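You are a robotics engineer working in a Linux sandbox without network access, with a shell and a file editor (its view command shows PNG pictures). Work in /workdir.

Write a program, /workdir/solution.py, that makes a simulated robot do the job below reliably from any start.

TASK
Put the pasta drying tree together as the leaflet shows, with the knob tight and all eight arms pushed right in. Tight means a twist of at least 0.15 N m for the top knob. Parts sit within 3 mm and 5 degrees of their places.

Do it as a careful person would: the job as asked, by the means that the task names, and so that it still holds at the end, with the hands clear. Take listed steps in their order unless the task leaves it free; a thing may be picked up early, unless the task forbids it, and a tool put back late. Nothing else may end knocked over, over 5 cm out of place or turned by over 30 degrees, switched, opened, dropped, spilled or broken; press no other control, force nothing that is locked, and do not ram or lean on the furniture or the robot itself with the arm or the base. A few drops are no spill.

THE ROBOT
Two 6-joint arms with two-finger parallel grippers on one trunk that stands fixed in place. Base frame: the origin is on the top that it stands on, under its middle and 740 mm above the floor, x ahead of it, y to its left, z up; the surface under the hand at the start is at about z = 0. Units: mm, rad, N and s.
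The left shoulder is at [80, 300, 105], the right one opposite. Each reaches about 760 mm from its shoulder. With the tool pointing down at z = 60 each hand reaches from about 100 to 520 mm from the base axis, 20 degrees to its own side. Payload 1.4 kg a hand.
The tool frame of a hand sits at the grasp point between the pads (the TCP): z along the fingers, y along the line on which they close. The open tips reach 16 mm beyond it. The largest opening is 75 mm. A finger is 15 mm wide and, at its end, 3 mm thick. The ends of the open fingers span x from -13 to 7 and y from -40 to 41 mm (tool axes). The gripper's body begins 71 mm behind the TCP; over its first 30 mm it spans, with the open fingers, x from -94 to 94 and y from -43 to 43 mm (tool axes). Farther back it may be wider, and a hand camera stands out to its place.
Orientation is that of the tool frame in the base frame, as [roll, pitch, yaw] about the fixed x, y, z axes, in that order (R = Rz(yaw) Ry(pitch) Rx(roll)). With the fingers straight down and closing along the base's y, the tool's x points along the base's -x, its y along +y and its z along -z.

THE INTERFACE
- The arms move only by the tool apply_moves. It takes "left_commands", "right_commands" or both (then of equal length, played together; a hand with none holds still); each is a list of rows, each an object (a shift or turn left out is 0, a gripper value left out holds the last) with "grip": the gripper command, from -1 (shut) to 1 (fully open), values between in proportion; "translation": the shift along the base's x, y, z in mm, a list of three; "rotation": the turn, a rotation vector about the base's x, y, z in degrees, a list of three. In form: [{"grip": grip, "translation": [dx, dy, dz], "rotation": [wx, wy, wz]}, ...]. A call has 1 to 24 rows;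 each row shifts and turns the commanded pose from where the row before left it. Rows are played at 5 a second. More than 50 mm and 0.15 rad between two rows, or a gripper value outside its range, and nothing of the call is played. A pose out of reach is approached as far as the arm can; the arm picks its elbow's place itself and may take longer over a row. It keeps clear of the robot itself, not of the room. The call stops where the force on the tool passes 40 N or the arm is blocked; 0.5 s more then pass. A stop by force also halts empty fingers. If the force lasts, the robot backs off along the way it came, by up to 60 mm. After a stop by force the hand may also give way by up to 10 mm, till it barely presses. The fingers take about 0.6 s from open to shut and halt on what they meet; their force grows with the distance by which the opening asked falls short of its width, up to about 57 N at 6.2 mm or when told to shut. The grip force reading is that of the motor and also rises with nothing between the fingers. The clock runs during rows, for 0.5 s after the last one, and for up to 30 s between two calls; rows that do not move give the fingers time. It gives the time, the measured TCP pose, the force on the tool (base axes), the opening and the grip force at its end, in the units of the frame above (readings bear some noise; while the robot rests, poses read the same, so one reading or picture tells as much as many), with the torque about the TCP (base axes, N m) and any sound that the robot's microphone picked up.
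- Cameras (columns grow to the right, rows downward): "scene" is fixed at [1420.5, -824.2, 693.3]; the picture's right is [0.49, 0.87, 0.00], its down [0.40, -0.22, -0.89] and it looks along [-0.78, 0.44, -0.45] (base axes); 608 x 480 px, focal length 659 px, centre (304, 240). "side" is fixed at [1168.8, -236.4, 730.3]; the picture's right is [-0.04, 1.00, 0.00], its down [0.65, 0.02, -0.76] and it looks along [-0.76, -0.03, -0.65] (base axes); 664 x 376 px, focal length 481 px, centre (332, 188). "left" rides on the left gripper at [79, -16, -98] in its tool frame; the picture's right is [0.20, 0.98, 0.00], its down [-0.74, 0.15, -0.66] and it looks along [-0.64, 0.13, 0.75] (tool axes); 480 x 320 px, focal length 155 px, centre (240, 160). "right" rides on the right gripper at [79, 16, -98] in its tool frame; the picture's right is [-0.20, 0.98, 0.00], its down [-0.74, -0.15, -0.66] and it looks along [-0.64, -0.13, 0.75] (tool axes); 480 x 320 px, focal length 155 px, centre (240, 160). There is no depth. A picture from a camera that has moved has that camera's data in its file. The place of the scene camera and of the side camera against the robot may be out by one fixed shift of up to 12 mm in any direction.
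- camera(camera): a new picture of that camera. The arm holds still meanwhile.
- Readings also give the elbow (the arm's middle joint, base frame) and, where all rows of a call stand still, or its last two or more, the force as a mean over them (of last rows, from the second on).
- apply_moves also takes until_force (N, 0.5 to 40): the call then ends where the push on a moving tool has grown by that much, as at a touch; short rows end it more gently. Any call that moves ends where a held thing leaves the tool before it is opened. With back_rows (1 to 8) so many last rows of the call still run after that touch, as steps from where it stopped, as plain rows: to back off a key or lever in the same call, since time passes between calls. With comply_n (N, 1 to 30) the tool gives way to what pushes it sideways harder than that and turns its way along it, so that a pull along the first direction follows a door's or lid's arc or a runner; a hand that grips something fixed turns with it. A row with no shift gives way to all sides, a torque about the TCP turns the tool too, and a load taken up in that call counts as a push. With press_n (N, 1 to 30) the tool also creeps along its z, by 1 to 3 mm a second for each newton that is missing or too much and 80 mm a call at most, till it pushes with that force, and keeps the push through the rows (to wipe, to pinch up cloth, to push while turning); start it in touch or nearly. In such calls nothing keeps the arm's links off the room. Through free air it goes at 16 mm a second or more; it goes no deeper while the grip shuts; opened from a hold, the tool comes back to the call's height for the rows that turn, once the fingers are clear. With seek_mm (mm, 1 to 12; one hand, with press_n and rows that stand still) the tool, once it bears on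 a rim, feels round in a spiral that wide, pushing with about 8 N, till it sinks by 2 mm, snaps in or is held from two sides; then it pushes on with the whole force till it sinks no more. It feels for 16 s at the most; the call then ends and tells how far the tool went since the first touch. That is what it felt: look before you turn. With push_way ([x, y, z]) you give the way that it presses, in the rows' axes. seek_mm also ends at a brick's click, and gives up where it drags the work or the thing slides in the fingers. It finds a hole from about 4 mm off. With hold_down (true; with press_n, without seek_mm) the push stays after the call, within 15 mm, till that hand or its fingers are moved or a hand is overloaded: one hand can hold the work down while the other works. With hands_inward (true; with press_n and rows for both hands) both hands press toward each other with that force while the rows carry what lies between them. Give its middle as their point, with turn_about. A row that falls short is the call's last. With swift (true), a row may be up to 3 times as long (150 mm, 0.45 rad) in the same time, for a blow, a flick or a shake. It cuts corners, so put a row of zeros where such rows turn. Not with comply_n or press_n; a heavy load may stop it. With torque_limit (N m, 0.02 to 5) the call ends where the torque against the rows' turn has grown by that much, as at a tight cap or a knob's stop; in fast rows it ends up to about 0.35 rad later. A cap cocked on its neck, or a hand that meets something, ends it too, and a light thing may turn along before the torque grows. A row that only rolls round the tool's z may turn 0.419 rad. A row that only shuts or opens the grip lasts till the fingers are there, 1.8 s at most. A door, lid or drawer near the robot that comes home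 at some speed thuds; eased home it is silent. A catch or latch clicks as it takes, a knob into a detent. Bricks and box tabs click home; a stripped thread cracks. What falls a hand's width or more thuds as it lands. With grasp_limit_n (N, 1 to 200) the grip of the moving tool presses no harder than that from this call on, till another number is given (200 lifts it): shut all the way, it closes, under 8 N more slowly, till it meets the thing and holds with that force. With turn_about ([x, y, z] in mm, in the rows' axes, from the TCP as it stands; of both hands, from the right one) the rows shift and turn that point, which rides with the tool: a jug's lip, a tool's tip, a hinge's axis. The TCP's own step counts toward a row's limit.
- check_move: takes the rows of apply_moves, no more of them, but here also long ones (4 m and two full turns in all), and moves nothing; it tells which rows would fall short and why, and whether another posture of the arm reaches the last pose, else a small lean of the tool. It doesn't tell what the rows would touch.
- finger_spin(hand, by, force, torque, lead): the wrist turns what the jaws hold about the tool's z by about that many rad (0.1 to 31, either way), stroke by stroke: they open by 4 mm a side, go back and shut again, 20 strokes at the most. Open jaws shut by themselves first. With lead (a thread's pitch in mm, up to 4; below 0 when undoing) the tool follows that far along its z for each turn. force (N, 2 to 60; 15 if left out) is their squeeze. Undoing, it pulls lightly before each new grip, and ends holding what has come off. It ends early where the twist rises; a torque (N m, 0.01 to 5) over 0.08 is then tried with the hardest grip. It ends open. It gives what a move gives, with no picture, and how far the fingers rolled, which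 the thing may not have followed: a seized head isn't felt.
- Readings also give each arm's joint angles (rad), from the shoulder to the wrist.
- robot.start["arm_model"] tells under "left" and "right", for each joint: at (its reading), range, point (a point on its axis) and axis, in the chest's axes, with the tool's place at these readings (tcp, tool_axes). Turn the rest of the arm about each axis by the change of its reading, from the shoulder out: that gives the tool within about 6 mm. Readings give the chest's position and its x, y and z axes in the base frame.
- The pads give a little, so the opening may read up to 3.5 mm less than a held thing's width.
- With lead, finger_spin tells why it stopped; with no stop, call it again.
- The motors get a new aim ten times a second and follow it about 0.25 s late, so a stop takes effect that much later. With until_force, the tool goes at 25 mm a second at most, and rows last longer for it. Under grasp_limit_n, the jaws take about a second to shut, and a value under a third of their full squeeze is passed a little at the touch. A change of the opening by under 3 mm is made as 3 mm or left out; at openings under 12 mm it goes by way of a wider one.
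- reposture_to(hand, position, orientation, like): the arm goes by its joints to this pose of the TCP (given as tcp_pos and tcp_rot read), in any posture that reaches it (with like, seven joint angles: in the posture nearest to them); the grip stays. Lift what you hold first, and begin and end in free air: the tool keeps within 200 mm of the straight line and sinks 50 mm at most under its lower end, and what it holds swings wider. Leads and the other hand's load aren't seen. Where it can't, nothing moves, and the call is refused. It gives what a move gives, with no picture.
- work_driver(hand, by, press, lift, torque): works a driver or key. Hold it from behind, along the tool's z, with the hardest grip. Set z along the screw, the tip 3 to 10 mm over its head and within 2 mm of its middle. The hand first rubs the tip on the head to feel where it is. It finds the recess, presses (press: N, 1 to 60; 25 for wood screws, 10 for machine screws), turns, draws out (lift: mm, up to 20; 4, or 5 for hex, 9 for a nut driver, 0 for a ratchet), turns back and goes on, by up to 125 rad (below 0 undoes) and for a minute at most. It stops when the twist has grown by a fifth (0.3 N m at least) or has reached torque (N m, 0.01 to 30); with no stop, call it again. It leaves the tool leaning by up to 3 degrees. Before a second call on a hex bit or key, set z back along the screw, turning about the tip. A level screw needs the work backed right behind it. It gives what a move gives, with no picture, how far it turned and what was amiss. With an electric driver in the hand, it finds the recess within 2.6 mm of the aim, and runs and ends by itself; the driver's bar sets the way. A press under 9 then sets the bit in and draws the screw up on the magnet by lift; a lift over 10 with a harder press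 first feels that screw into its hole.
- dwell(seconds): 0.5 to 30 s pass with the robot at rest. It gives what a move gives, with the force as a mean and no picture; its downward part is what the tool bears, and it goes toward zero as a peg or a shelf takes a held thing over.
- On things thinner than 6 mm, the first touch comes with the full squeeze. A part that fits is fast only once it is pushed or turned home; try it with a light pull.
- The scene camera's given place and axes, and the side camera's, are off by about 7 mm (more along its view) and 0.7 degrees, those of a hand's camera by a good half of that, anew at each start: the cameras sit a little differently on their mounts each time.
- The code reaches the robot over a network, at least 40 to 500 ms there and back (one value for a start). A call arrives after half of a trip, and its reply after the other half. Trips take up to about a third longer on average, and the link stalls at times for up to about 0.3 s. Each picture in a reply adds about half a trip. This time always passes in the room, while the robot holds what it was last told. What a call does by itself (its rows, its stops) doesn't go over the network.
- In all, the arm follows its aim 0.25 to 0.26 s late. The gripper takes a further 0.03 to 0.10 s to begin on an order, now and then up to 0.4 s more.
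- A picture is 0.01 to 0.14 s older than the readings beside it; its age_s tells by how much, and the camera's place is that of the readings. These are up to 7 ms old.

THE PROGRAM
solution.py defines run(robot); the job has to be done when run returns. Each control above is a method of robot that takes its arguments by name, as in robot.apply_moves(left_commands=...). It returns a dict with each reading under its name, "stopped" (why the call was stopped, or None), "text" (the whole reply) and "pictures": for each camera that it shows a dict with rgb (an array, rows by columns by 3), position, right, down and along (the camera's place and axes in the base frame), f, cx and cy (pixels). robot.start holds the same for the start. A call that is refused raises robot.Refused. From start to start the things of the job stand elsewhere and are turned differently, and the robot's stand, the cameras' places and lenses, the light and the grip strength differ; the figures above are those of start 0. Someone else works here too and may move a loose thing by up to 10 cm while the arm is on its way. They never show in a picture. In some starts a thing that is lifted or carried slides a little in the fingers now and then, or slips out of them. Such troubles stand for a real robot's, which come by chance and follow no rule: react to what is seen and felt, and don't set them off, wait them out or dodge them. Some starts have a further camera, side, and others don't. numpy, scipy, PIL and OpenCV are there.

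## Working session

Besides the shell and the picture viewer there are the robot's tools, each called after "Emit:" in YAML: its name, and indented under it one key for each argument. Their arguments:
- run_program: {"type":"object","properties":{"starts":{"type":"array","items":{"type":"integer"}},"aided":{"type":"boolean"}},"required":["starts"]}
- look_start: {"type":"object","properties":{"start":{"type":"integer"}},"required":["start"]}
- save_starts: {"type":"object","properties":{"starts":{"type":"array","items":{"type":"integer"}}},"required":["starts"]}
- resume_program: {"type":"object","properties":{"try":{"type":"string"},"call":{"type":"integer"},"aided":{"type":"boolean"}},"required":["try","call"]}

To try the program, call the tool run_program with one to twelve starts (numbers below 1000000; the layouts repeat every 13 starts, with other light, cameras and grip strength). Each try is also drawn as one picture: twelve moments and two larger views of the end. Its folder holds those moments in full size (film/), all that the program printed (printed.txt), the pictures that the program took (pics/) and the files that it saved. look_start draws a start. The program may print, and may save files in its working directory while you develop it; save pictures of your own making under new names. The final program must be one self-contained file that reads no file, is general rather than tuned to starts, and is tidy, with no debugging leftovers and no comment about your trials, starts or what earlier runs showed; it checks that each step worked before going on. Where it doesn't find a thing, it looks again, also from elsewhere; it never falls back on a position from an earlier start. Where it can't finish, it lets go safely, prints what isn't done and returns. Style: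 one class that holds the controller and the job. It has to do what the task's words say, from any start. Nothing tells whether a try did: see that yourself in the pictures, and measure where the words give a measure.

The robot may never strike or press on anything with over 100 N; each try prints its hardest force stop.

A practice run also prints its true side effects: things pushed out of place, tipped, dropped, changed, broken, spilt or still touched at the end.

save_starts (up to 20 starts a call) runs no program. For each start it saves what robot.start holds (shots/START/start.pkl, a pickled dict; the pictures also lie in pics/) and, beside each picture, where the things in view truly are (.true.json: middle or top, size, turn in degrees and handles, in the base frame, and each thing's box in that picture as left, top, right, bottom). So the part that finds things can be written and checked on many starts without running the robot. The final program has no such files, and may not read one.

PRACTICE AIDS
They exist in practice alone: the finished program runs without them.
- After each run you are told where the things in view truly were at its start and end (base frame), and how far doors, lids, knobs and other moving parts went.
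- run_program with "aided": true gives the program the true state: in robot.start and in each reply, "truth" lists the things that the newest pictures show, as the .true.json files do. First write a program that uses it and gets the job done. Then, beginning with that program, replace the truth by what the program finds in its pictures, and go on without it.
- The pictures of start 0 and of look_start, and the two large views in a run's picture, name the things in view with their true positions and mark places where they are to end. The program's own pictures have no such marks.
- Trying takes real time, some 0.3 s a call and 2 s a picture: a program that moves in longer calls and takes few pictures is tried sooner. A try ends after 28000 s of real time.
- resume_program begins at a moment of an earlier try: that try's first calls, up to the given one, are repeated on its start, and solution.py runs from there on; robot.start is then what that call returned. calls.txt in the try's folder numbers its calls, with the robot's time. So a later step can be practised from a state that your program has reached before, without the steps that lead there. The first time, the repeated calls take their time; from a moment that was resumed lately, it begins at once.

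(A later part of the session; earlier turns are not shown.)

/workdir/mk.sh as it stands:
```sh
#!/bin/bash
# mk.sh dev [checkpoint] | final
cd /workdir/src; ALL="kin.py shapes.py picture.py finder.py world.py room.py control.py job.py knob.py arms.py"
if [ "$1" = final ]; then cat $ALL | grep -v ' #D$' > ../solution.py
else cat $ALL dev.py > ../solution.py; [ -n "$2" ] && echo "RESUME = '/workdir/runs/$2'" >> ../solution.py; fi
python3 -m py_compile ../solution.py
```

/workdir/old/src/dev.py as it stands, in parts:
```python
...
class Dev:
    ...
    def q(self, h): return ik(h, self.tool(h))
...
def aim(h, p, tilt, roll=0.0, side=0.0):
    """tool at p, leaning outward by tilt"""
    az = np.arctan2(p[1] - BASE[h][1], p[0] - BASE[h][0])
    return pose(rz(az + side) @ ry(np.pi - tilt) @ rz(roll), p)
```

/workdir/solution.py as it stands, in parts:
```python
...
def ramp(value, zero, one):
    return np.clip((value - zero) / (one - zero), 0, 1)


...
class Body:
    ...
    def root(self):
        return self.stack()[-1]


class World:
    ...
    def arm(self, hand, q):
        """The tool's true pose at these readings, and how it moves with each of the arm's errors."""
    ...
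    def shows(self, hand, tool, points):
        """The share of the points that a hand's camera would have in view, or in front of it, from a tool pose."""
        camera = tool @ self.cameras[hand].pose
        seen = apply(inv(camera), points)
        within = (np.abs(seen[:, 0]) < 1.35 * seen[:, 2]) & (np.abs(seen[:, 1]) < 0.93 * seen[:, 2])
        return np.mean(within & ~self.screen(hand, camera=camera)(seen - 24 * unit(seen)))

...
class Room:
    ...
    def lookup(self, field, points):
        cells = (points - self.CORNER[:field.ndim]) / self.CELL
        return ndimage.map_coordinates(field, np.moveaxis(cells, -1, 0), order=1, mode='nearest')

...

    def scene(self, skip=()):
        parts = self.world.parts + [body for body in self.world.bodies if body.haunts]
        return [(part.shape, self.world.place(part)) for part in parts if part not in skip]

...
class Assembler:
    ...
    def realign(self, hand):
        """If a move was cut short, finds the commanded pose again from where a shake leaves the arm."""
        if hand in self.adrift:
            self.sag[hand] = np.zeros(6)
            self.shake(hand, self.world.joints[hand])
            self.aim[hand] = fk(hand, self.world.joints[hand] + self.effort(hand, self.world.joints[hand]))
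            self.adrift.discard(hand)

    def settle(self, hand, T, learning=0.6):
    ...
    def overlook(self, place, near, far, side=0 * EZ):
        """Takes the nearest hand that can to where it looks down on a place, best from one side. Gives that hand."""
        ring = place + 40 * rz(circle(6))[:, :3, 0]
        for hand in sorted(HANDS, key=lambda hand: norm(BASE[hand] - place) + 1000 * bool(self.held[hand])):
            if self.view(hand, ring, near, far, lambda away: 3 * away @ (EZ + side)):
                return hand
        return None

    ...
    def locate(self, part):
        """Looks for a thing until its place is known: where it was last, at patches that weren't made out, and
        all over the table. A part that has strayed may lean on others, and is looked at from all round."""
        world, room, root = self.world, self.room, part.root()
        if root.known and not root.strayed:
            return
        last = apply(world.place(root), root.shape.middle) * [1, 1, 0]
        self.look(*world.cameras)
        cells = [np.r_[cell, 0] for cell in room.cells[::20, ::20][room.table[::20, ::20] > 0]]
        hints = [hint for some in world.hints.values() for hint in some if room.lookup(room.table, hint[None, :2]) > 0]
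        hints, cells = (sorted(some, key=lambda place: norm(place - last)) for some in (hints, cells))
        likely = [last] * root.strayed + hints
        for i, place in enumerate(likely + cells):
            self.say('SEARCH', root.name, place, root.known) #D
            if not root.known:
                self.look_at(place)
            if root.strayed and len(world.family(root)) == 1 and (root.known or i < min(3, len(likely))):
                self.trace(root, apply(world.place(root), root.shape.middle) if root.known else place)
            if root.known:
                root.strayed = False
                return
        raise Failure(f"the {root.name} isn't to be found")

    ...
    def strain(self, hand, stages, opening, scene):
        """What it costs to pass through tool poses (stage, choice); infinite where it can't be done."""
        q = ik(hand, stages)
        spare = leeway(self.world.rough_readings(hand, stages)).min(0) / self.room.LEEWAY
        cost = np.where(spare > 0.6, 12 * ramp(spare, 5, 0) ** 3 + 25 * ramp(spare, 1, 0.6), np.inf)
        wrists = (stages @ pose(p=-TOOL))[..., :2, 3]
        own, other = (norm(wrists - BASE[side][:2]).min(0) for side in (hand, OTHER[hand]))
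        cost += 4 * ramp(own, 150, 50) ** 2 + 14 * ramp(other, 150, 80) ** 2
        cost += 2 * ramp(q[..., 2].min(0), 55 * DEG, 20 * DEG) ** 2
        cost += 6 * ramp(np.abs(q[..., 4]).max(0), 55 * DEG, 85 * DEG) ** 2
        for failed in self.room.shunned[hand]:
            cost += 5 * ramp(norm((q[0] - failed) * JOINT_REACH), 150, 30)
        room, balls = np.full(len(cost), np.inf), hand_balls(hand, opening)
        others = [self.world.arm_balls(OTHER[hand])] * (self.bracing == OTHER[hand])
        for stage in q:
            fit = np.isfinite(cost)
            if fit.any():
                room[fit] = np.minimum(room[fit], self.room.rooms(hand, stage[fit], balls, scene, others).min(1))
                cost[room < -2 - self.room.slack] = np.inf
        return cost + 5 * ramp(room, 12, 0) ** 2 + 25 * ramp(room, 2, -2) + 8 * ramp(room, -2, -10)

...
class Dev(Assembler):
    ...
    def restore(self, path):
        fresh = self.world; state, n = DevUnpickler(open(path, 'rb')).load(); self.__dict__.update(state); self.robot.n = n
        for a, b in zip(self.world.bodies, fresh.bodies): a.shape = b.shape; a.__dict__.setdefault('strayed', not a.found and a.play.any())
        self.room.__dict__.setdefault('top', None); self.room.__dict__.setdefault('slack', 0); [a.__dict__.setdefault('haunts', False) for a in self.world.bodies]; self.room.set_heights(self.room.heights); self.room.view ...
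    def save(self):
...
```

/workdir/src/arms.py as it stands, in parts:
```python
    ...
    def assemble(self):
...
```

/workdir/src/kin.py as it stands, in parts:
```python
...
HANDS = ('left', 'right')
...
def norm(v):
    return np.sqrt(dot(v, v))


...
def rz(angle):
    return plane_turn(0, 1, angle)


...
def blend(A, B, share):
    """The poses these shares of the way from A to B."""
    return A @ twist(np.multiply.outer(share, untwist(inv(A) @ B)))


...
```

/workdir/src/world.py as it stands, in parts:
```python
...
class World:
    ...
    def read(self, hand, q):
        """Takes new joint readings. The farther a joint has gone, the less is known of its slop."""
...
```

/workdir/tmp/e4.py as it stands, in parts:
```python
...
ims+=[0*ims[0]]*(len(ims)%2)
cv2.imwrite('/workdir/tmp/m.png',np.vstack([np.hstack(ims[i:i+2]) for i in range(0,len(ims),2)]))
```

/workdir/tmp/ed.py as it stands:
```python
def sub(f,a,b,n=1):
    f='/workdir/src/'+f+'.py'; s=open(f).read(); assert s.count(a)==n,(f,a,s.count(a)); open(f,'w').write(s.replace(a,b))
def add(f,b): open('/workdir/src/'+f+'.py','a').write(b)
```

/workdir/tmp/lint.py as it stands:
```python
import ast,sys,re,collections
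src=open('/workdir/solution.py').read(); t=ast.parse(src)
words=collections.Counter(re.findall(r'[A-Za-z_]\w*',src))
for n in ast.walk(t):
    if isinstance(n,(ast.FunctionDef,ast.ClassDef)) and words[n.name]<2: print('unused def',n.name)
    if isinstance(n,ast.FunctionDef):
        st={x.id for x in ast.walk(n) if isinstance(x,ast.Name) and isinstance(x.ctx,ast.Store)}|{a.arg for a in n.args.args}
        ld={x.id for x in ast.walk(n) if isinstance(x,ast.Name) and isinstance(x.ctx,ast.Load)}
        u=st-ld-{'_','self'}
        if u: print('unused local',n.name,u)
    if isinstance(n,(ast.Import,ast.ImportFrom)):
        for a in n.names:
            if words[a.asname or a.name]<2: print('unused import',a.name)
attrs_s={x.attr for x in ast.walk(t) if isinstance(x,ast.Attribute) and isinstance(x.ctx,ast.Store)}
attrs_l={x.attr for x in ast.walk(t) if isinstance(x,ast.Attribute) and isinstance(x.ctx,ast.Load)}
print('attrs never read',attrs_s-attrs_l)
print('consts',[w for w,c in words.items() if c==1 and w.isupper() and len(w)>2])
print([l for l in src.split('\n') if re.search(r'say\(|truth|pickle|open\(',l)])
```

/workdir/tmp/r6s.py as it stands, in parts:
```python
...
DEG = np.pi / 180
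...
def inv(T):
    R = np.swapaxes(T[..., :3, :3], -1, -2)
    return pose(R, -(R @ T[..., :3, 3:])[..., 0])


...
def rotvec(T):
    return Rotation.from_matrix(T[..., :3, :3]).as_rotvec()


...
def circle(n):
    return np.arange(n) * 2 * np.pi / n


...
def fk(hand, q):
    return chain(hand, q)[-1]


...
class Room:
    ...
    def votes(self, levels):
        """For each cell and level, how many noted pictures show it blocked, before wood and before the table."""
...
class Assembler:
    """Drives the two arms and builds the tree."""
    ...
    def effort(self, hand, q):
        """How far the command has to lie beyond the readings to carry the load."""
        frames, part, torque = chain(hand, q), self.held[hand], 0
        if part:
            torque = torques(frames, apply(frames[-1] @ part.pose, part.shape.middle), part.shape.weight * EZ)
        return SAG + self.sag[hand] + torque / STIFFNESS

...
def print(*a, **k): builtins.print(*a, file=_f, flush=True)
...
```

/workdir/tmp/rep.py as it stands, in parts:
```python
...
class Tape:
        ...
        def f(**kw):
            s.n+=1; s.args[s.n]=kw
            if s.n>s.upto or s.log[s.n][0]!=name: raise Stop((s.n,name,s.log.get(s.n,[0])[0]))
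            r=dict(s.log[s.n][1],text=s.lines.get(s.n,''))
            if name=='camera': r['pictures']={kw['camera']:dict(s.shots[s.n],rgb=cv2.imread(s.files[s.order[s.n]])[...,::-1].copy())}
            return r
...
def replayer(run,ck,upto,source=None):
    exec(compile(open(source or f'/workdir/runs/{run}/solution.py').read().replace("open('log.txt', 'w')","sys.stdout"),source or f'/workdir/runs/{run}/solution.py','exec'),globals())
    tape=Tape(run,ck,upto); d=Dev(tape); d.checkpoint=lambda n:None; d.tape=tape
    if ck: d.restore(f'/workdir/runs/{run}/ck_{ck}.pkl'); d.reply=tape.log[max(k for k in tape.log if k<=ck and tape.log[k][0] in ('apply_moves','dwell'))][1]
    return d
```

```bash
cd /workdir && ./lg 045_start75 | awk '/push in arm 7/{p=1} p' | head -60; cat tmp/f1.py
```

```text
[782 #238 t=1673] STEP push in arm 7 1
[782 #238 t=1673] PAIR ('dark hub', 1) 5 18.2 [18. 10.]
[782 #238 t=1673] FETCH dowel direct 18.2 right detour 45.6 (28.5, 'right', array([ 299.82, -317.78, 6. ]))
[782 #238 t=1673] TAKE right dowel [ 5.64 9.77 -4.1 36.47 -63.17 52.09] [-15.78 63.13 43.56 39.33 -11.8 103.58]
[785 #239 t=1710] event right nudged rack (0.42, 531) (0.81, 464) [-11.28 5.63 -0.01 -0. -0. -0.21]
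[786 #240 t=1710] hover [-7.65 10.08 4. -0.01 -0.18 0.03] [0.51 0.92 0.66 1.02 0.6 0.28]
[789 #241 t=1714] at grasp [ -2.08 -18.92 10.9 2.57 -1.71 0.47]
[791 #241 t=1719] FAILURE the dowel has moved
[791 #241 t=1719] STEP push in arm 7 2
[798 #245 t=1731] PAIR ('dark hub', 3) 5 28.2 [12. 28.]
[798 #245 t=1731] FETCH dowel direct 28.2 right detour 45.1 (28.5, 'right', array([ 304.02, -300.76, 6. ]))
[807 #249 t=1780] FETCH dowel direct 27.7 right detour 44.7 (28.0, 'right', array([ 308.36, -316.18, 6. ]))
[807 #249 t=1780] TAKE right dowel [ 8.49 8.49 0. 35.18 -84.93 35.18] [ -8.97 54.25 63.4 19.54 15.72 106.22]
[811 #250 t=1820] hover [ 0.04 0. -0.11 0.15 -0.02 0.03] [0.36 0.43 0.36 0.19 0.17 0.39]
[814 #251 t=1824] at grasp [-2.84 -7.27 6.22 0.42 -0.54 0.5 ]
[820 #252 t=1843] lifted 10.9 [ 1.44 0.05 1.13 -0.05 0.23 0.01] [0.55 0.67 0.35 0.74 0.59 0.52]
[827 #255 t=1863] PLANT right ('dark hub', 3) ['right', 'left'] [ 0.93 -4.23 -30.78] [ 83.43 -11.04 101.6 44.3 45.6 -54.67]
[835 #257 t=1882] centred 1.0
[838 #259 t=1888] pushed [ 1.92 1.25 -0.48] 
[838 #259 t=1888] given 1.9
[844 #261 t=1895] pushed [0.12 0.27 5.08] 
[844 #261 t=1895] given 0.2
[848 #263 t=1902] pushed [ 0.26 0.42 10.3 ] 
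[848 #263 t=1902] given 0.5
[852 #265 t=1909] pushed [ 0.16 0.04 14.9 ] 
[852 #265 t=1909] given 0.4
[856 #267 t=1916] pushed [ 0.19 0.26 16.41] 
[856 #267 t=1916] given 5.8
[860 #269 t=1920] event left nudged dowel (0.49, 140) (0.77, 133) [ 0.29 2.34 0.46 -1.49 0.18 -0.02]
[860 #269 t=1920] PLANTED ('dark hub', 3) 16.2 
[860 #269 t=1920] STEP push in arm 8 1
[860 #269 t=1920] PAIR ('dark hub', 1) 4 9.9 [10.]
[860 #269 t=1920] FETCH dowel direct 9.9 right detour inf None
[860 #269 t=1920] TAKE right dowel [ 8.36 8.36 -2.08 31.3 -75.57 37.31] [-13.44 62.76 49.54 21.79 2.97 102.64]
[866 #270 t=1939] hover [-0.07 -0.02 -0.03 -0. -0.02 0.02] [0.34 0.39 0.34 0.15 0.15 0.23]
[869 #271 t=1944] at grasp [ -3.73 -18.86 6.96 2.23 -0.74 -0.19]
[871 #271 t=1948] FAILURE the dowel has moved
[871 #271 t=1948] STEP push in arm 8 2
[878 #275 t=1958] PAIR ('dark hub', 1) 4 14.7 [15.]
[878 #275 t=1958] FETCH dowel direct 14.7 right detour 34.1 (16.8, 'right', array([ 284.09, -339.44, 6. ]))
[878 #275 t=1958] TAKE right dowel [ 8.2 8.2 21.89 29.36 -70.88 38.26] [-12.74 66.62 43.41 22.93 -1.63 103.08]
[881 #276 t=1995] hover [ 0.16 -0.29 -0.12 -0.02 -0.02 0.07] [0.42 0.48 0.39 0.19 0.18 0.5 ]
[884 #277 t=2000] at grasp [ -4.32 -18.61 7.68 1.73 -0.34 -0.04]
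[886 #277 t=2005] FAILURE the dowel has moved
[886 #277 t=2005] STEP push in arm 8 3
[893 #281 t=2013] PAIR ('dark hub', 1) 4 19.9 [20.]
[893 #281 t=2013] FETCH dowel direct 19.9 right detour 38.3 (21.0, 'right', array([ 308.46, -300.27, 6. ]))
[893 #281 t=2013] TAKE right dowel [ 8.2 8.2 21.89 29.36 -70.88 38.26] [-12.61 66.87 42.97 23.1 -1.25 103.46]
[896 #282 t=2049] hover [ 0.15 -0.29 -0.09 0.01 -0.01 -0.04] [0.42 0.49 0.39 0.19 0.18 0.68]
[899 #283 t=2054] at grasp [ -4.29 -14.96 7.82 1.42 -0.71 0.61]
[901 #283 t=2058] FAILURE the dowel has moved
[901 #283 t=2058] STEP push in arm 8 4
[908 #287 t=2066] PAIR ('dark hub', 1) 4 25.4 [25.]
[908 #287 t=2066] FETCH dowel direct 25.4 right detour 41.2 (23.9, 'right', array([ 316.69, -313.35, 6. ]))
[908 #287 t=2066] TAKE right dowel [ 5.64 5.64 -0.7 33.24 -80.26 36.28] [-11.91 66.54 41.64 27.22 9.19 104.28]
[911 #288 t=2102] hover [ 0.09 -0.23 -0.12 -0. -0.03 0.05] [0.41 0.47 0.38 0.19 0.18 0.81]
[914 #289 t=2106] at grasp [ -6.98 -20.5 7.84 2.57 -1.27 -0.16]
[916 #289 t=2111] FAILURE the dowel has moved
[916 #289 t=2111] STEP push in arm 8 5
[923 #293 t=2118] PAIR ('dark hub', 1) 4 27.6 [28.]
exec(open('/workdir/tmp/rep.py').read())
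name,ck,upto=sys.argv[1],int(sys.argv[2]),int(sys.argv[3])
d=replayer(name,ck,upto); d.say=lambda *a:None
orig=Assembler.send
def send(s,hand,rows,aim,**k):
    r=orig(s,hand,rows,aim,**k); q=s.world.joints[hand]
    print(s.robot.n,len(rows),'aim',aim[:3,3].round(0),'read',fk(hand,q)[:3,3].round(0),'cmd-read',((ik(hand,aim)-q)/DEG).round(1),'sag',(s.sag[hand]/DEG).round(1),'q',(q/DEG).round(0),'true z %.0f'%s.world.place(hand)[2,3]); return r
Assembler.send=send
try: d.assemble()
except Stop: pass
print('off',(d.world.errors['right'][6:12]/DEG).round(1), 'SAG',(SAG/DEG).round(2))
```

```bash
cd /workdir && (time ./py tmp/f1.py 045_start75 860 871) 2>&1 | tail -20; sed -n 1,120p src/kin.py
```

```text
861 2 aim [208. -64. 320.] read [212. -57. 312.] cmd-read [ 1.1 -0.5 -1.8  2.7  0.9  2.8] sag [ 0.4 -0.  -0.3  1.2  0.1  1.4] q [ 88. -18.  98.  61.  47. -46.] true z 320
863 24 aim [ 456. -118.  467.] read [ 457. -122.  458.] cmd-read [-0.5 -1.1  1.3 -2.8 -2.2  1.9] sag [ 0. -0. -0.  0.  0.  0.] q [34.  1. 63. 36. 33. 22.] true z 467
864 24 aim [ 691. -410.   50.] read [ 696. -408.   65.] cmd-read [-0.6 -0.3  4.1 -3.6 -0.9  1.5] sag [ 0. -0. -0.  0.  0.  0.] q [-13.  49.  65.  22.   2. 103.] true z 68
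865 3 aim [ 691. -412.   48.] read [ 696. -407.   64.] cmd-read [-0.7 -0.1  4.  -3.5 -0.7  1.4] sag [ 0. -0. -0.  0.  0.  0.] q [-13.  49.  65.  22.   2. 103.] true z 67
867 8 aim [ 715. -421.   33.] read [ 718. -415.   43.] cmd-read [-0.7  0.3  1.6 -1.3 -0.5  1.1] sag [ 0. -0. -0.  0.  0.  0.] q [-13.  57.  56.  23.   2. 104.] true z 46
868 7 aim [ 736. -432.   29.] read [ 740. -427.   45.] cmd-read [-0.6 -0.   3.3 -2.5 -0.4  1.2] sag [-0.3 -1.   1.  -1.   0.1  0.7] q [-14.  63.  46.  24.   2. 104.] true z 47
870 2 aim [ 736. -432.   29.] read [ 740. -427.   44.] cmd-read [-0.6 -0.1  3.3 -2.6 -0.4  1.2] sag [-0.3 -1.   1.  -1.   0.1  0.7] q [-14.  63.  46.  24.   2. 104.] true z 47
871 13 aim [ 699. -417.  103.] read [ 702. -416.   87.] cmd-read [-0.1 -3.   3.7 -3.2  0.3  1.1] sag [-0.3 -1.   1.  -1.   0.1  0.7] q [-13.  48.  64.  20.   2. 104.] true z 91
off [-0.   0.6 -0.2 -1.5  1.3 -1.6] SAG [ 0.  -0.2 -0.2  0.   0.   0. ]

real	0m8.885s
user	0m7.637s
sys	0m0.436s
"""Puts a pasta drying tree together with two arms.

A Kalman filter holds the places of all parts together with the errors of the arms and cameras, and
is corrected by matching the parts' edges in every picture. Grasps, viewpoints and paths are chosen
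by trying many of them against a model of the room. Lengths are in mm, angles in rad, forces in N.
"""
import re
from collections import Counter, deque, namedtuple
from contextlib import suppress
from functools import lru_cache, partial

import cv2
import numpy as np
from scipy import ndimage
from scipy.optimize import linear_sum_assignment
from scipy.sparse.csgraph import dijkstra
from scipy.spatial import ConvexHull
from scipy.spatial.transform import Rotation

EX, EY, EZ = np.eye(3)
DEG = np.pi / 180
HANDS = ('left', 'right')
OTHER = {'left': 'right', 'right': 'left'}


# ---------------------------------------------------------------- poses (4 x 4, alone or in stacks)

def dot(a, b):
    return np.einsum('...i,...i', a, b)


def norm(v):
    return np.sqrt(dot(v, v))


def unit(v):
    v = np.asarray(v, float)
    return v / (norm(v)[..., None] + 1e-12)


def wrap(a, period=2 * np.pi):
    return (a + period / 2) % period - period / 2


def pose(R=np.eye(3), p=(0, 0, 0)):
    R, p = np.asarray(R), np.asarray(p)
    T = np.zeros(np.broadcast_shapes(R.shape[:-2], p.shape[:-1]) + (4, 4))
    T[..., :3, :3], T[..., :3, 3], T[..., 3, 3] = R, p, 1
    return T


def shift(x=0.0, y=0.0, z=0.0):
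    return pose(p=np.stack(np.broadcast_arrays(x, y, z), -1))


def plane_turn(i, j, angle):
    T = np.tile(np.eye(4), np.shape(angle) + (1, 1))
    T[..., i, i] = T[..., j, j] = np.cos(angle)
    T[..., j, i], T[..., i, j] = np.sin(angle), -np.sin(angle)
    return T


def rx(angle):
    return plane_turn(1, 2, angle)


def ry(angle):
    return plane_turn(2, 0, angle)


def rz(angle):
    return plane_turn(0, 1, angle)


def inv(T):
    R = np.swapaxes(T[..., :3, :3], -1, -2)
    return pose(R, -(R @ T[..., :3, 3:])[..., 0])


def apply(T, points):
    return np.asarray(points, float) @ T[:3, :3].T + T[:3, 3]


def rotvec(T):
    return Rotation.from_matrix(T[..., :3, :3]).as_rotvec()


def twist(x):
    """The pose of a small move: a shift and a rotation vector."""
    return pose(Rotation.from_rotvec(x[..., 3:]).as_matrix(), x[..., :3])


def untwist(T):
    return np.concatenate([T[..., :3, 3], rotvec(T)], -1)


def adjoint(T):
    """Takes a small move from T's own frame to the outer one."""
    A = np.zeros((6, 6))
    A[:3, :3] = A[3:, 3:] = T[:3, :3]
    A[:3, 3:] = np.cross(T[:3, 3], T[:3, :3].T).T
    return A


def sigmas(shifts, degrees):
    return np.r_[np.broadcast_to(shifts, 3), np.broadcast_to(degrees, 3) * DEG]


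def scatter(sigma, frame=np.eye(4)):
    """The covariance of an unknown small move that is given in the axes of a frame."""
    A = adjoint(frame)
    return A @ np.diag(sigma ** 2) @ A.T


def moved(T, by):
    """T shifted along the outer axes."""
    return pose(T[..., :3, :3], T[..., :3, 3] + by)


def blend(A, B, share):
```

```bash
cd /workdir && cat tmp/rep.py; cat > tmp/f2.py <<'EOF'
exec(open('/workdir/tmp/rep.py').read())
name,ck,upto=sys.argv[1],int(sys.argv[2]),int(sys.argv[3])
d=replayer(name,ck,upto); d.say=lambda *a:None
orig=Assembler.shake
def shake(s,hand,*a,**k):
    r=orig(s,hand,*a,**k); q=s.world.joints[hand]
    T=fk(hand,q+s.effort(hand,q)-s.sag[hand]); A=s.aim[hand]
    builtins.print(s.robot.n,hand,hand in s.adrift,'off',(T[:3,3]-A[:3,3]).round(1),(rotvec(T@inv(A))/DEG).round(1),'q',(q/DEG).round(0)); return r
Assembler.shake=shake
try: d.assemble()
except Stop: pass
except Exception as e: print('diverged',repr(e)[:100])
EOF
for ck in "193 233" "266 320" "614 669" "791 860"; do ./py tmp/f2.py 045_start75 $ck 2>&1 | tail -14; echo; done
```

```text
"""exact offline replay of a dev run from a checkpoint: d=replayer(run,ck,upto[,source]); d.assemble() raises Stop at call upto"""
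exec(open('/workdir/tools_dev.py').read())
import glob
class Stop(BaseException): pass
class Tape:
    Refused=KeyError
    def __init__(s,run,n,upto):
        s.run=run; L=pickle.load(open(f'/workdir/runs/{run}/log.pkl','rb')); s.start=L['start']; s.log={k:(name,r) for k,name,r in L['log']}; s.shots={x['n']:x for x in L['shots']}; s.n=n; s.upto=upto; s.args={}
        s.files=sorted((f for f in glob.glob(f'/workdir/runs/{run}/pics/*.png') if '/000_' not in f),key=lambda f:int(f.split('/')[-1].split('_')[0])); s.order={x['n']:i for i,x in enumerate(L['shots'])}
        s.lines={int(l.split()[1]):l for l in open(f'/workdir/runs/{run}/log.txt') if l.startswith('  | ')}
    def __getattr__(s,name):
        if name.startswith('__'): raise AttributeError(name)
        def f(**kw):
            s.n+=1; s.args[s.n]=kw
            if s.n>s.upto or s.log[s.n][0]!=name: raise Stop((s.n,name,s.log.get(s.n,[0])[0]))
            r=dict(s.log[s.n][1],text=s.lines.get(s.n,''))
            if name=='camera': r['pictures']={kw['camera']:dict(s.shots[s.n],rgb=cv2.imread(s.files[s.order[s.n]])[...,::-1].copy())}
            return r
        return f
def replayer(run,ck,upto,source=None):
    exec(compile(open(source or f'/workdir/runs/{run}/solution.py').read().replace("open('log.txt', 'w')","sys.stdout"),source or f'/workdir/runs/{run}/solution.py','exec'),globals())
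    tape=Tape(run,ck,upto); d=Dev(tape); d.checkpoint=lambda n:None; d.tape=tape
    if ck: d.restore(f'/workdir/runs/{run}/ck_{ck}.pkl'); d.reply=tape.log[max(k for k in tape.log if k<=ck and tape.log[k][0] in ('apply_moves','dwell'))][1]
    return d
217 right False off [-0.2  0.3  2.1] [ 0.2 -0.3  0.1] q [41. -9. 76. 72.  6. 10.]
221 right False off [-0.7 -0.6  0.2] [-0.3  0.2  0. ] q [ 41. -11.  80.  69.   6.  10.]
223 right False off [-0.9 -0.1 -0.2] [-0.2  0.2  0.1] q [ 41. -13.  87.  65.   6.  10.]
225 right False off [-0.5 -0.5  1.3] [-0.3  0.4 -0.1] q [ 41. -14.  92.  62.   6.  10.]
227 right False off [0.6 0.7 6.4] [ 0.6 -0.8  0. ] q [ 41. -17.  97.  57.   6.  10.]


622 right False off [4.1 1.8 5.3] [-0.7 -1.   0.3] q [ -9.  57.  51.  39.  -9. -69.]
635 right False off [3.4 2.  2.5] [-0.9 -0.5  0. ] q [  2. -12. 130.  -4. -50.  68.]
636 right False off [3.4 1.8 1.4] [-1.  -0.3 -0. ] q [  2. -13. 131.  -4. -50.  69.]
637 right False off [2.9 2.4 1.9] [-1.  -0.2  0.2] q [  2. -13. 131.  -4. -50.  69.]
640 right False off [3.1 2.6 1.5] [-1.1 -0.1  0.2] q [  1. -13. 132.  -6. -50.  70.]
643 right False off [5.7 1.3 3.7] [-1.1 -0.8  0.1] q [  2. -16. 134.  -6. -50.  70.]
647 right False off [3.4 2.7 1.3] [-1.  -0.1  0.1] q [  3. -17. 135.  -6. -49.  71.]
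651 right False off [4.1 1.9 2.6] [-0.9 -0.3 -0. ] q [  3. -18. 136.  -6. -48.  71.]
655 right False off [4.1 1.9 2.7] [-1.  -0.3 -0.1] q [  3. -20. 137.  -6. -48.  72.]
659 right False off [4.4 1.2 4.5] [-0.9 -0.8 -0.4] q [  3. -21. 138.  -6. -48.  72.]
663 right False off [7.3 0.5 4.9] [-1.1 -0.8 -1. ] q [  4. -22. 139.  -7. -47.  71.]
```

```bash
cd /workdir && ./py tmp/f2.py 045_start75 261 320 2>&1 | tail -24; echo; ./py tmp/f2.py 045_start75 782 870 2>&1 | tail -14; grep -l "out of reach\|hindered" runs/04[1-5]_*/log.txt | wc -l;  ls -d runs/04[1-5]_* | wc -l
```

```text
  | 266 apply_moves None ['  | 266 apply_moves None ["right hand out of reach, approached as far as the arm can: row 3 (row 3: the arm would meet the robot\'s body; short by 4.0 mm and 0.017 rad)"]']
272 right True off [-4.7 -6.5 -7.5] [ 1.8 -1.3  1.2] q [-35. -16.  75.  68. -14.  -2.]
  | 280 check_move None ['  | 280 check_move None ["right hand would fall short: row 4 (row 4: the arm would meet the robot\'s body; short by 4.0 mm and 0.017 rad; no clear posture reaches the last pose from here; it does with the tool turned by [-0.087, -0.244, 0.017] rad about the base axes)"]']
304 right False off [2.9 2.4 2.2] [-0.3 -1.1 -0. ] q [ 26.  -5.  70.  76. -32. -30.]
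306 right False off [2.1 2.6 1.1] [-0.5 -0.8  0. ] q [ 26.  -6.  71.  76. -33. -30.]
308 right False off [2.8 2.8 0.5] [-0.5 -0.8 -0. ] q [ 26.  -6.  71.  76. -33. -31.]
312 right False off [1.7 2.  4. ] [-0.2 -1.2  0.1] q [ 25.  -7.  75.  74. -33. -31.]

815 right False off [ 2.6  3.6 -1.3] [-0.   1.   0.8] q [ -9.  55.  61.  22.  15. 107.]
816 right False off [ 3.   2.9 -0.5] [-0.   1.   0.6] q [ -9.  55.  61.  22.  15. 108.]
817 right False off [ 4.   2.9 -0. ] [-0.1  1.   0.5] q [ -9.  55.  61.  22.  15. 108.]
831 right False off [2.3 2.  2.4] [-0.  -0.7  0.6] q [ 83. -11. 102.  44.  43. -54.]
832 right False off [2.8 1.4 1.7] [-0.2 -0.7  0.5] q [ 83. -11. 102.  44.  43. -54.]
833 right False off [3.3 1.9 0.9] [-0.2 -0.7  0.4] q [ 83. -11. 102.  45.  43. -53.]
836 right False off [2.  2.9 2.8] [-0.  -1.   0.2] q [ 82. -13. 104.  44.  43. -54.]
842 right False off [2.4 2.8 1.1] [-0.  -0.7  0.5] q [ 81. -13. 103.  45.  42. -54.]
846 right False off [2.1 2.2 1.4] [-0.3 -0.8  0.5] q [ 80. -14. 104.  46.  41. -55.]
850 right False off [2.5 3.2 2.2] [-0.2 -0.7  0.5] q [ 79. -15. 104.  45.  41. -55.]
854 right False off [3.6 1.8 2.7] [-0.  -1.   0.2] q [ 78. -16. 105.  45.  40. -56.]
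6
47
```

```bash
cd /workdir && ./lg 045_start84 | head -12; ./lg 045_start84 | grep -c SEARCH; ls runs/045_start84/ck_* | sort -V | head -5; cat > tmp/g2.py <<'EOF'
exec(open('/workdir/tmp/rep.py').read())
import glob
name=sys.argv[1]
ck=min(int(f.split('_')[-1][:-4]) for f in glob.glob(f'/workdir/runs/{name}/ck_*.pkl'))
d=replayer(name,ck,ck+1); R=d.room
b,w,t=R.votes(np.array([0.]))
img=np.zeros(R.CELLS+(3,),np.uint8)
img[R.top>0]=(90,90,90); img[R.table>0]=(0,120,0); img[R.heights>0]=(0,0,160)
img2=cv2.applyColorMap(np.clip(t[...,0]*40,0,255).astype(np.uint8),cv2.COLORMAP_JET)*(R.table>0)[...,None]
out=[]
for im in (img,img2.astype(np.uint8)):
    im=cv2.resize(im,None,fx=4,fy=4,interpolation=0)
    def px(p): return (int((p[1]-R.CORNER[1])/10*4),int((p[0]-R.CORNER[0])/10*4))
    cv2.circle(im,px((-146,61)),7,(255,255,255),2)
    for c in R.cells[::20,::20][R.table[::20,::20]>0]: cv2.circle(im,px(c),3,(0,255,255),-1)
    for hs in d.world.hints.values():
        for h in hs: cv2.circle(im,px(h),3,(255,0,255),-1)
    out.append(im)
cv2.imwrite('/workdir/tmp/m.png',np.hstack(out))
EOF
./py tmp/g2.py 045_start84
```

```text
[0 #0 t=0] STEP look over the table 1
[32 #14 t=60] ORDERS [92, 112, 100, 92]
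[32 #14 t=60] STEP lay the lower foot 1
[36 #18 t=60] SEARCH knob [585.5 -97.44 15. ] False
[38 #19 t=89] SEARCH knob [ 0. -100. 0.] False
[40 #20 t=95] SEARCH knob [ 0. 100. 0.] False
[43 #21 t=101] SEARCH knob [ 200. -100. 0.] False
[46 #22 t=106] SEARCH knob [200. 100. 0.] False
[49 #23 t=110] SEARCH knob [-200. -300. 0.] False
[49 #23 t=110] SEARCH knob [ 200. -300. 0.] False
[52 #24 t=114] SEARCH knob [ 400. -100. 0.] False
[55 #25 t=119] SEARCH knob [ 400. -300. 0.] False
47
runs/045_start84/ck_32.pkl
runs/045_start84/ck_74.pkl
runs/045_start84/ck_123.pkl
runs/045_start84/ck_174.pkl
runs/045_start84/ck_203.pkl
```

View /workdir/tmp/m.png

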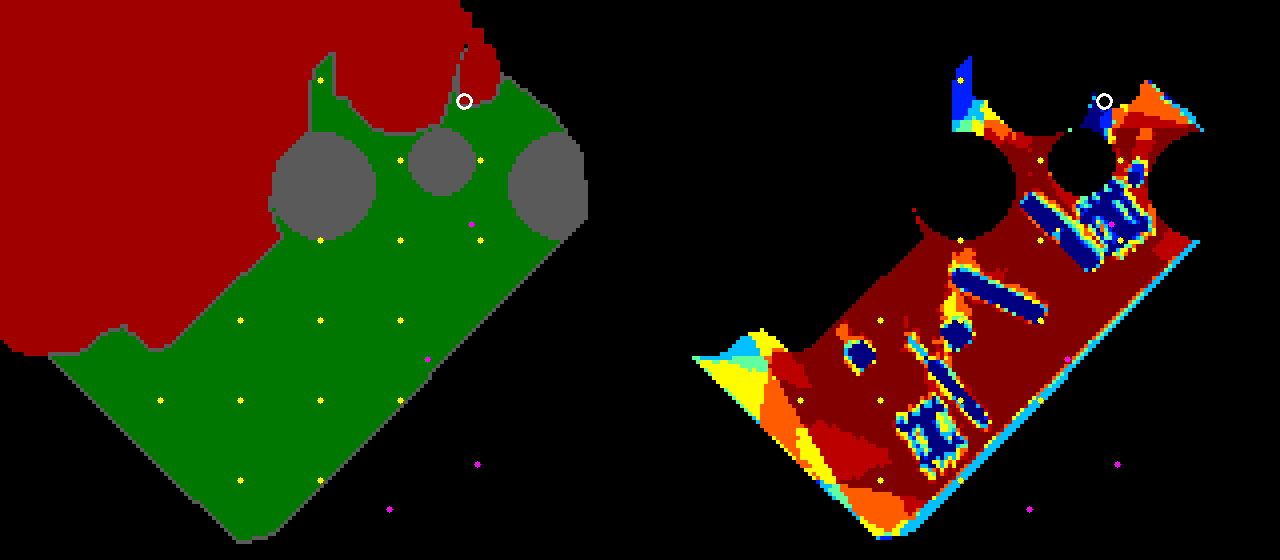

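```bash
cd /workdir && cat tmp/ed.py && grep -n "adrift" src/*.py tmp/fake.py tmp/*.py | cut -c1-170 | sort -u | head -20
```

```text
def sub(f,a,b,n=1):
    f='/workdir/src/'+f+'.py'; s=open(f).read(); assert s.count(a)==n,(f,a,s.count(a)); open(f,'w').write(s.replace(a,b))
def add(f,b): open('/workdir/src/'+f+'.py','a').write(b)
src/control.py:166:        if hand in self.adrift:
src/control.py:170:            self.adrift.discard(hand)
src/control.py:45:        self.sag, self.adrift = {hand: np.zeros(6) for hand in HANDS}, set()
src/control.py:72:        """Plays rows that end at a commanded pose. False if they are cut short, which leaves that pose adrift."""
src/control.py:77:            self.adrift.add(hand)
tmp/f2.py:8:    builtins.print(s.robot.n,hand,hand in s.adrift,'off',(T[:3,3]-A[:3,3]).round(1),(rotvec(T@inv(A))/DEG).round(1),'q',(q/DEG).round(0)); return r
tmp/q3_043_start61.py:1545:        self.sag, self.adrift = {hand: np.zeros(6) for hand in HANDS}, set()
tmp/q3_043_start61.py:1574:        """Plays rows that end at a commanded pose. False if they are cut short, which leaves that pose adrift."""
tmp/q3_043_start61.py:1579:            self.adrift.add(hand)
tmp/q3_043_start61.py:1668:        if hand in self.adrift:
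tmp/q3_043_start61.py:1672:            self.adrift.discard(hand)
tmp/r6s.py:1547:        self.sag, self.adrift = {hand: np.zeros(6) for hand in HANDS}, set()
tmp/r6s.py:1576:        """Plays rows that end at a commanded pose. False if they are cut short, which leaves that pose adrift."""
tmp/r6s.py:1581:            self.adrift.add(hand)
tmp/r6s.py:1670:        if hand in self.adrift:
tmp/r6s.py:1674:            self.adrift.discard(hand)
```

```bash
cd /workdir && cat > tmp/e7.py <<'EOF'
exec(open('/workdir/tmp/ed.py').read())
sub('control', "self.sag, self.adrift = {hand: np.zeros(6) for hand in HANDS}, set()", "self.sag, self.adrift = {hand: np.zeros(6) for hand in HANDS}, {hand: [] for hand in HANDS}")
sub('control', "            self.adrift.add(hand)\n", "            self.adrift[hand] = [1, 1, 1 / 2, 1 / 3, 1 / 4]\n")
sub('control', '''        """If a move was cut short, finds the commanded pose again from where a shake leaves the arm."""
        if hand in self.adrift:
            self.sag[hand] = np.zeros(6)
            self.shake(hand, self.world.joints[hand])
            self.aim[hand] = fk(hand, self.world.joints[hand] + self.effort(hand, self.world.joints[hand]))
            self.adrift.discard(hand)
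''', '''        """After a move that was cut short, finds the commanded pose again from where shakes leave the arm. One shake
        is made at each call, and counts by the next of some shares."""
        if self.adrift[hand]:
            share, self.sag[hand] = self.adrift[hand].pop(0), np.zeros(6)
            self.shake(hand, self.world.joints[hand])
            found = fk(hand, self.world.joints[hand] + self.effort(hand, self.world.joints[hand]))
            self.aim[hand] = blend(self.aim[hand], found, np.array(share))
''')
sub('job', "cost += 5 * ramp(norm((q[0] - failed)", "cost += 8 * ramp(norm((q[0] - failed)")
sub('control', '''        cells = [np.r_[cell, 0] for cell in room.cells[::20, ::20][room.table[::20, ::20] > 0]]
        hints = [hint for some in world.hints.values() for hint in some if room.lookup(room.table, hint[None, :2]) > 0]
        hints, cells = (sorted(some, key=lambda place: norm(place - last)) for some in (hints, cells))
        likely = [last] * root.strayed + hints
        for i, place in enumerate(likely + cells):
''', '''        hints = [hint for some in world.hints.values() for hint in some if room.lookup(room.table, hint[None, :2]) > 0]
        likely = [last] * root.strayed + sorted(hints, key=lambda place: norm(place - last))
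        for i, place in enumerate(likely + room.nooks(last)):
''')
sub('room', '''    def scene(self, skip=()):''', '''    def nooks(self, near):
        """Places all over the table; first those that few pictures have shown, and those near a point."""
        free = self.table > 0
        cells, shown = self.cells[free], self.votes(np.zeros(1))[1:, free, 0].sum(0)
        cells = cells[np.argsort(np.minimum(shown, 4) + norm(cells - near[:2]) / 200 + self.rng.random(len(cells)))]
        places = []
        while len(cells):
            places.append(np.r_[cells[0], 0])
            cells = cells[norm(cells - cells[0]) > 150]
        return places

    def scene(self, skip=()):''')
sub('dev', "        self.room.__dict__.setdefault('top', None);", "        if isinstance(self.adrift, set): self.adrift = {h: [] for h in HANDS}\n        self.room.__dict__.setdefault('top', None);")
EOF
python3 tmp/e7.py && sed -n 120,128p src/kin.py && ./mk.sh dev && cp solution.py tmp/new.py && cat > tmp/g3.py <<'EOF'
exec(open('/workdir/tmp/rep.py').read())
d=replayer('045_start84',32,33,'/workdir/tmp/new.py'); R=d.room; W=d.world
K=np.array([-146,61,15.])
for rep in range(3):
    t0=time.time(); P=R.nooks(np.zeros(3)); builtins.print(len(P),time.time()-t0,np.array(P)[:8,:2].tolist())
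    for place in P[:5]:
        got=[]
        d.go=lambda hand,q,must=True: got.append((hand,q))
        h=d.overlook(place,200,330)
        if h:
            T=fk(h,got[-1][1]); builtins.print('  ',place,h,'knob shown',W.shows(h,T,K+15*rz(circle(6))[:,:3,0]),'dist %.0f'%norm((T@W.cameras[h].pose)[:3,3]-K))
        else: builtins.print('  ',place,'no view')
EOF
./py tmp/g3.py
```

```text
def blend(A, B, share):
    """The poses these shares of the way from A to B."""
    return A @ twist(np.multiply.outer(share, untwist(inv(A) @ B)))


def gap(A, B):
    """Distance and angle between poses."""
    c = (np.sum(A[..., :3, :3] * B[..., :3, :3], (-1, -2)) - 1) / 2
    return norm(A[..., :3, 3] - B[..., :3, 3]), np.arccos(np.clip(c, -1, 1))
30 0.053070068359375 [[-130.0, 40.0], [-170.0, 210.0], [-110.0, -300.0], [-260.0, -280.0], [200.0, 290.0], [90.0, 20.0], [-20.0, -100.0], [10.0, 150.0]]
   [-130.   40.    0.] left knob shown 1.0 dist 198
   [-170.  210.    0.] left knob shown 1.0 dist 240
   [-110. -300.    0.] left knob shown 0.0 dist 269
   [-260. -280.    0.] no view
   [200. 290.   0.] left knob shown 0.0 dist 427
29 0.04910469055175781 [[-100.0, 20.0], [-150.0, 230.0], [-120.0, -310.0], [30.0, -80.0], [200.0, 290.0], [40.0, 80.0], [180.0, -60.0], [200.0, 120.0]]
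   [-100.   20.    0.] left knob shown 0.5 dist 214
   [-150.  230.    0.] left knob shown 0.0 dist 302
   [-120. -310.    0.] left knob shown 0.0 dist 267
   [ 30. -80.   0.] right knob shown 0.0 dist 311
   [200. 290.   0.] left knob shown 0.0 dist 480
31 0.04339241981506348 [[-90.0, 20.0], [-150.0, 230.0], [-160.0, -280.0], [200.0, 290.0], [90.0, -30.0], [30.0, 140.0], [-60.0, -130.0], [190.0, 120.0]]
   [-90.  20.   0.] left knob shown 1.0 dist 230
   [-150.  230.    0.] left knob shown 0.5 dist 285
   [-160. -280.    0.] no view
   [200. 290.   0.] left knob shown 0.0 dist 446
   [ 90. -30.   0.] right knob shown 0.0 dist 297
```

```bash
cd /workdir && ./mk.sh final && python3 tmp/lint.py; awk 'length>120' solution.py | wc -l; wc -l solution.py; ./mk.sh dev; sed -n 1,60p tmp/fake.py | cut -c1-220
```

```text
attrs never read set()
consts ['CV_32F', 'INTER_LINEAR', 'BORDER_REPLICATE', 'MORPH_OPEN']
[]
0
2636 solution.py
"""Kinematic dry run: real survey pictures replayed, then perfect motion and sight."""
import sys,os,time,pickle,traceback
exec(open('/workdir/tools_dev.py').read())
exec(compile(''.join(open(f'/workdir/src/{f}.py').read() for f in ('control','job','knob','arms')),'asm','exec'))
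def surveyed(s):
    L=load(f'031_start{s}' if s!=4 else '011_start4')
    class R: start=L['start']; Refused=KeyError
    d=Fake(R); W=d.world; c=f'/workdir/tmp/map{s}.npz'
    for cam in W.cameras:
        p=W.develop(cam,L['start']['pictures'][cam]); W.see(cam,p)
        if cam not in HANDS: d.room.note(cam,p)
    for sh in sorted(L['shots'][:-10],key=lambda sh:sh['cam'] in HANDS)+L['shots'][-10:]:
        p=replay(W,sh); W.see(sh['cam'],p)
        if sh['cam'] not in HANDS or any(sh is x for x in L['shots'][-10:]): d.room.note(sh['cam'],p)
    d.room.remap(); d.explored=True
    if s==6: W.lay(W.part['knob'],shift(-146,61),sigmas(1,1))
    for h in HANDS: d.aim[h]=fk(h,W.joints[h])
    return d
class Fake(Assembler):
    TRIES=2
    t=0; verbose=False; least=99
    def say(self,*a):
        if self.verbose or a[0] in ('FETCH','FAILURE','site','TIGHTEN','arc','first turn','PAIR') : self.out.append(a)
        if self.verbose: print('[%.0f]'%self.t,*a,flush=True)
    def true(self,n): return ''
    def truth_in(self,*a): return ''
    def call(self,name,**k): return self.reply
    def play(self,hand,commands,vetted=True):
        self.t+=0.2*len(commands)+0.8*np.ceil(len(commands)/24)
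        self.world.joints[hand]=commands[-1]; self.aim[hand]=fk(hand,commands[-1])
        k=self.world.part['knob']; self.reply=dict(self.reply); self.reply[hand+'_moment']=[0,0,0.9*(k.fitted and k.pose[2,3]<292)]; self.reply[OTHER[hand]+'_moment']=[0,0,0]
        if leeway(commands).min()<1.2*DEG: self.out.append(('LIMIT',hand,np.round(commands[leeway(commands).argmin()]/DEG)))
    def effort(self,hand,q): return 0*q
    def track(self,hand,r): return r
    def settle(self,hand,T,*a,**k): self.t+=5.5; self.world.joints[hand]=self.world.readings_for(hand,T); self.aim[hand]=fk(hand,self.world.joints[hand])
    ease=settle
    def take(self,hand,part,grasp,width,*a): self.w=width; super().take(hand,part,grasp,width,*a)
    def screw(self,*a): self.w=34; super().screw(*a)
    def grip(self,hand,o,force=200): self.t+=2; self.world.opening[hand]=o or self.w; return o or self.w
    def look(self,*cams):
        self.t+=0.6*len(cams); W=self.world
        for h,d in self.held.items():
            if d and d.name=='dowel' and getattr(self,'sock',None):
                X=inv(self.mouth(self.sock))@W.place(d); deep=85-X[2,3]
                if deep>17 and norm(X[:2,3])<5: f=W.part['lower foot']; f.pose=moved(f.pose,-(deep-17)*self.mouth(self.sock)[:3,2])
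        return set(W.parts)
    def chart(self,c,p): self.out.append(('chart',c)); return self.look(c)
    def snap(self,c): return None
    def scout(self,place,*a):
        super().scout(place,*a); R=self.room
        if place[0]<50: R.set_heights(R.heights*(norm(R.cells-place[:2])>140)*(norm(R.cells-[-60,60])>130))
    def choose(self,part,start,goal):
        r=Assembler.choose(part,start,goal); h=r[1]; t=part.shape.grasps[2]+start[h][0]+goal[h][0]; b=t.argmin(); self.split=(h,round(start[h][0][b],1),round(goal[h][0][b],1),{k:(round(start[k][0].min(),1),round(goal[k][
    def fetch(self,part,goals,way=Assembler.UP):
        if self.verbose and not any(self.held.values()): self.choose(part,self.rates_here(part),self.rates(part,goals,way)); self.say('SPLIT',self.split,self.world.place(part)[:3,3].round())
        return super().fetch(part,goals,way)
    def plant(self,hand,socket): self.sock=socket; super().plant(hand,socket); self.sock=None
    def watch(self,*a):
        c=super().watch(*a)
        if len(c)<2: self.out.append(('unwatched',self.held[c[0]].name))
```

```bash
cd /workdir && (time timeout 560 ./py tmp/fake.py 4) 2>&1 | tail -8 | cut -c1-250
```

```text
== 4 cpu 127 robot 1634 site 290 -115 0[] | lower foot:r 4.0 | upper foot:r 4.2 | unwatched upper foot | post:r 4.3 | pale hub:l 16.0/10.5 | pale hub:r 0.5 | collar:r 6.1 | dark hub:r 5.9 | knob:r 3.4 | first turn 11 | TIGHTEN left 23 -10.9 | TIGHTEN

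real	2m7.767s
user	1m43.411s
sys	0m0.518s
```

```bash
cd /workdir && cp -r src bak/src_046 && ./mk.sh dev
```

```text
(no output)
```

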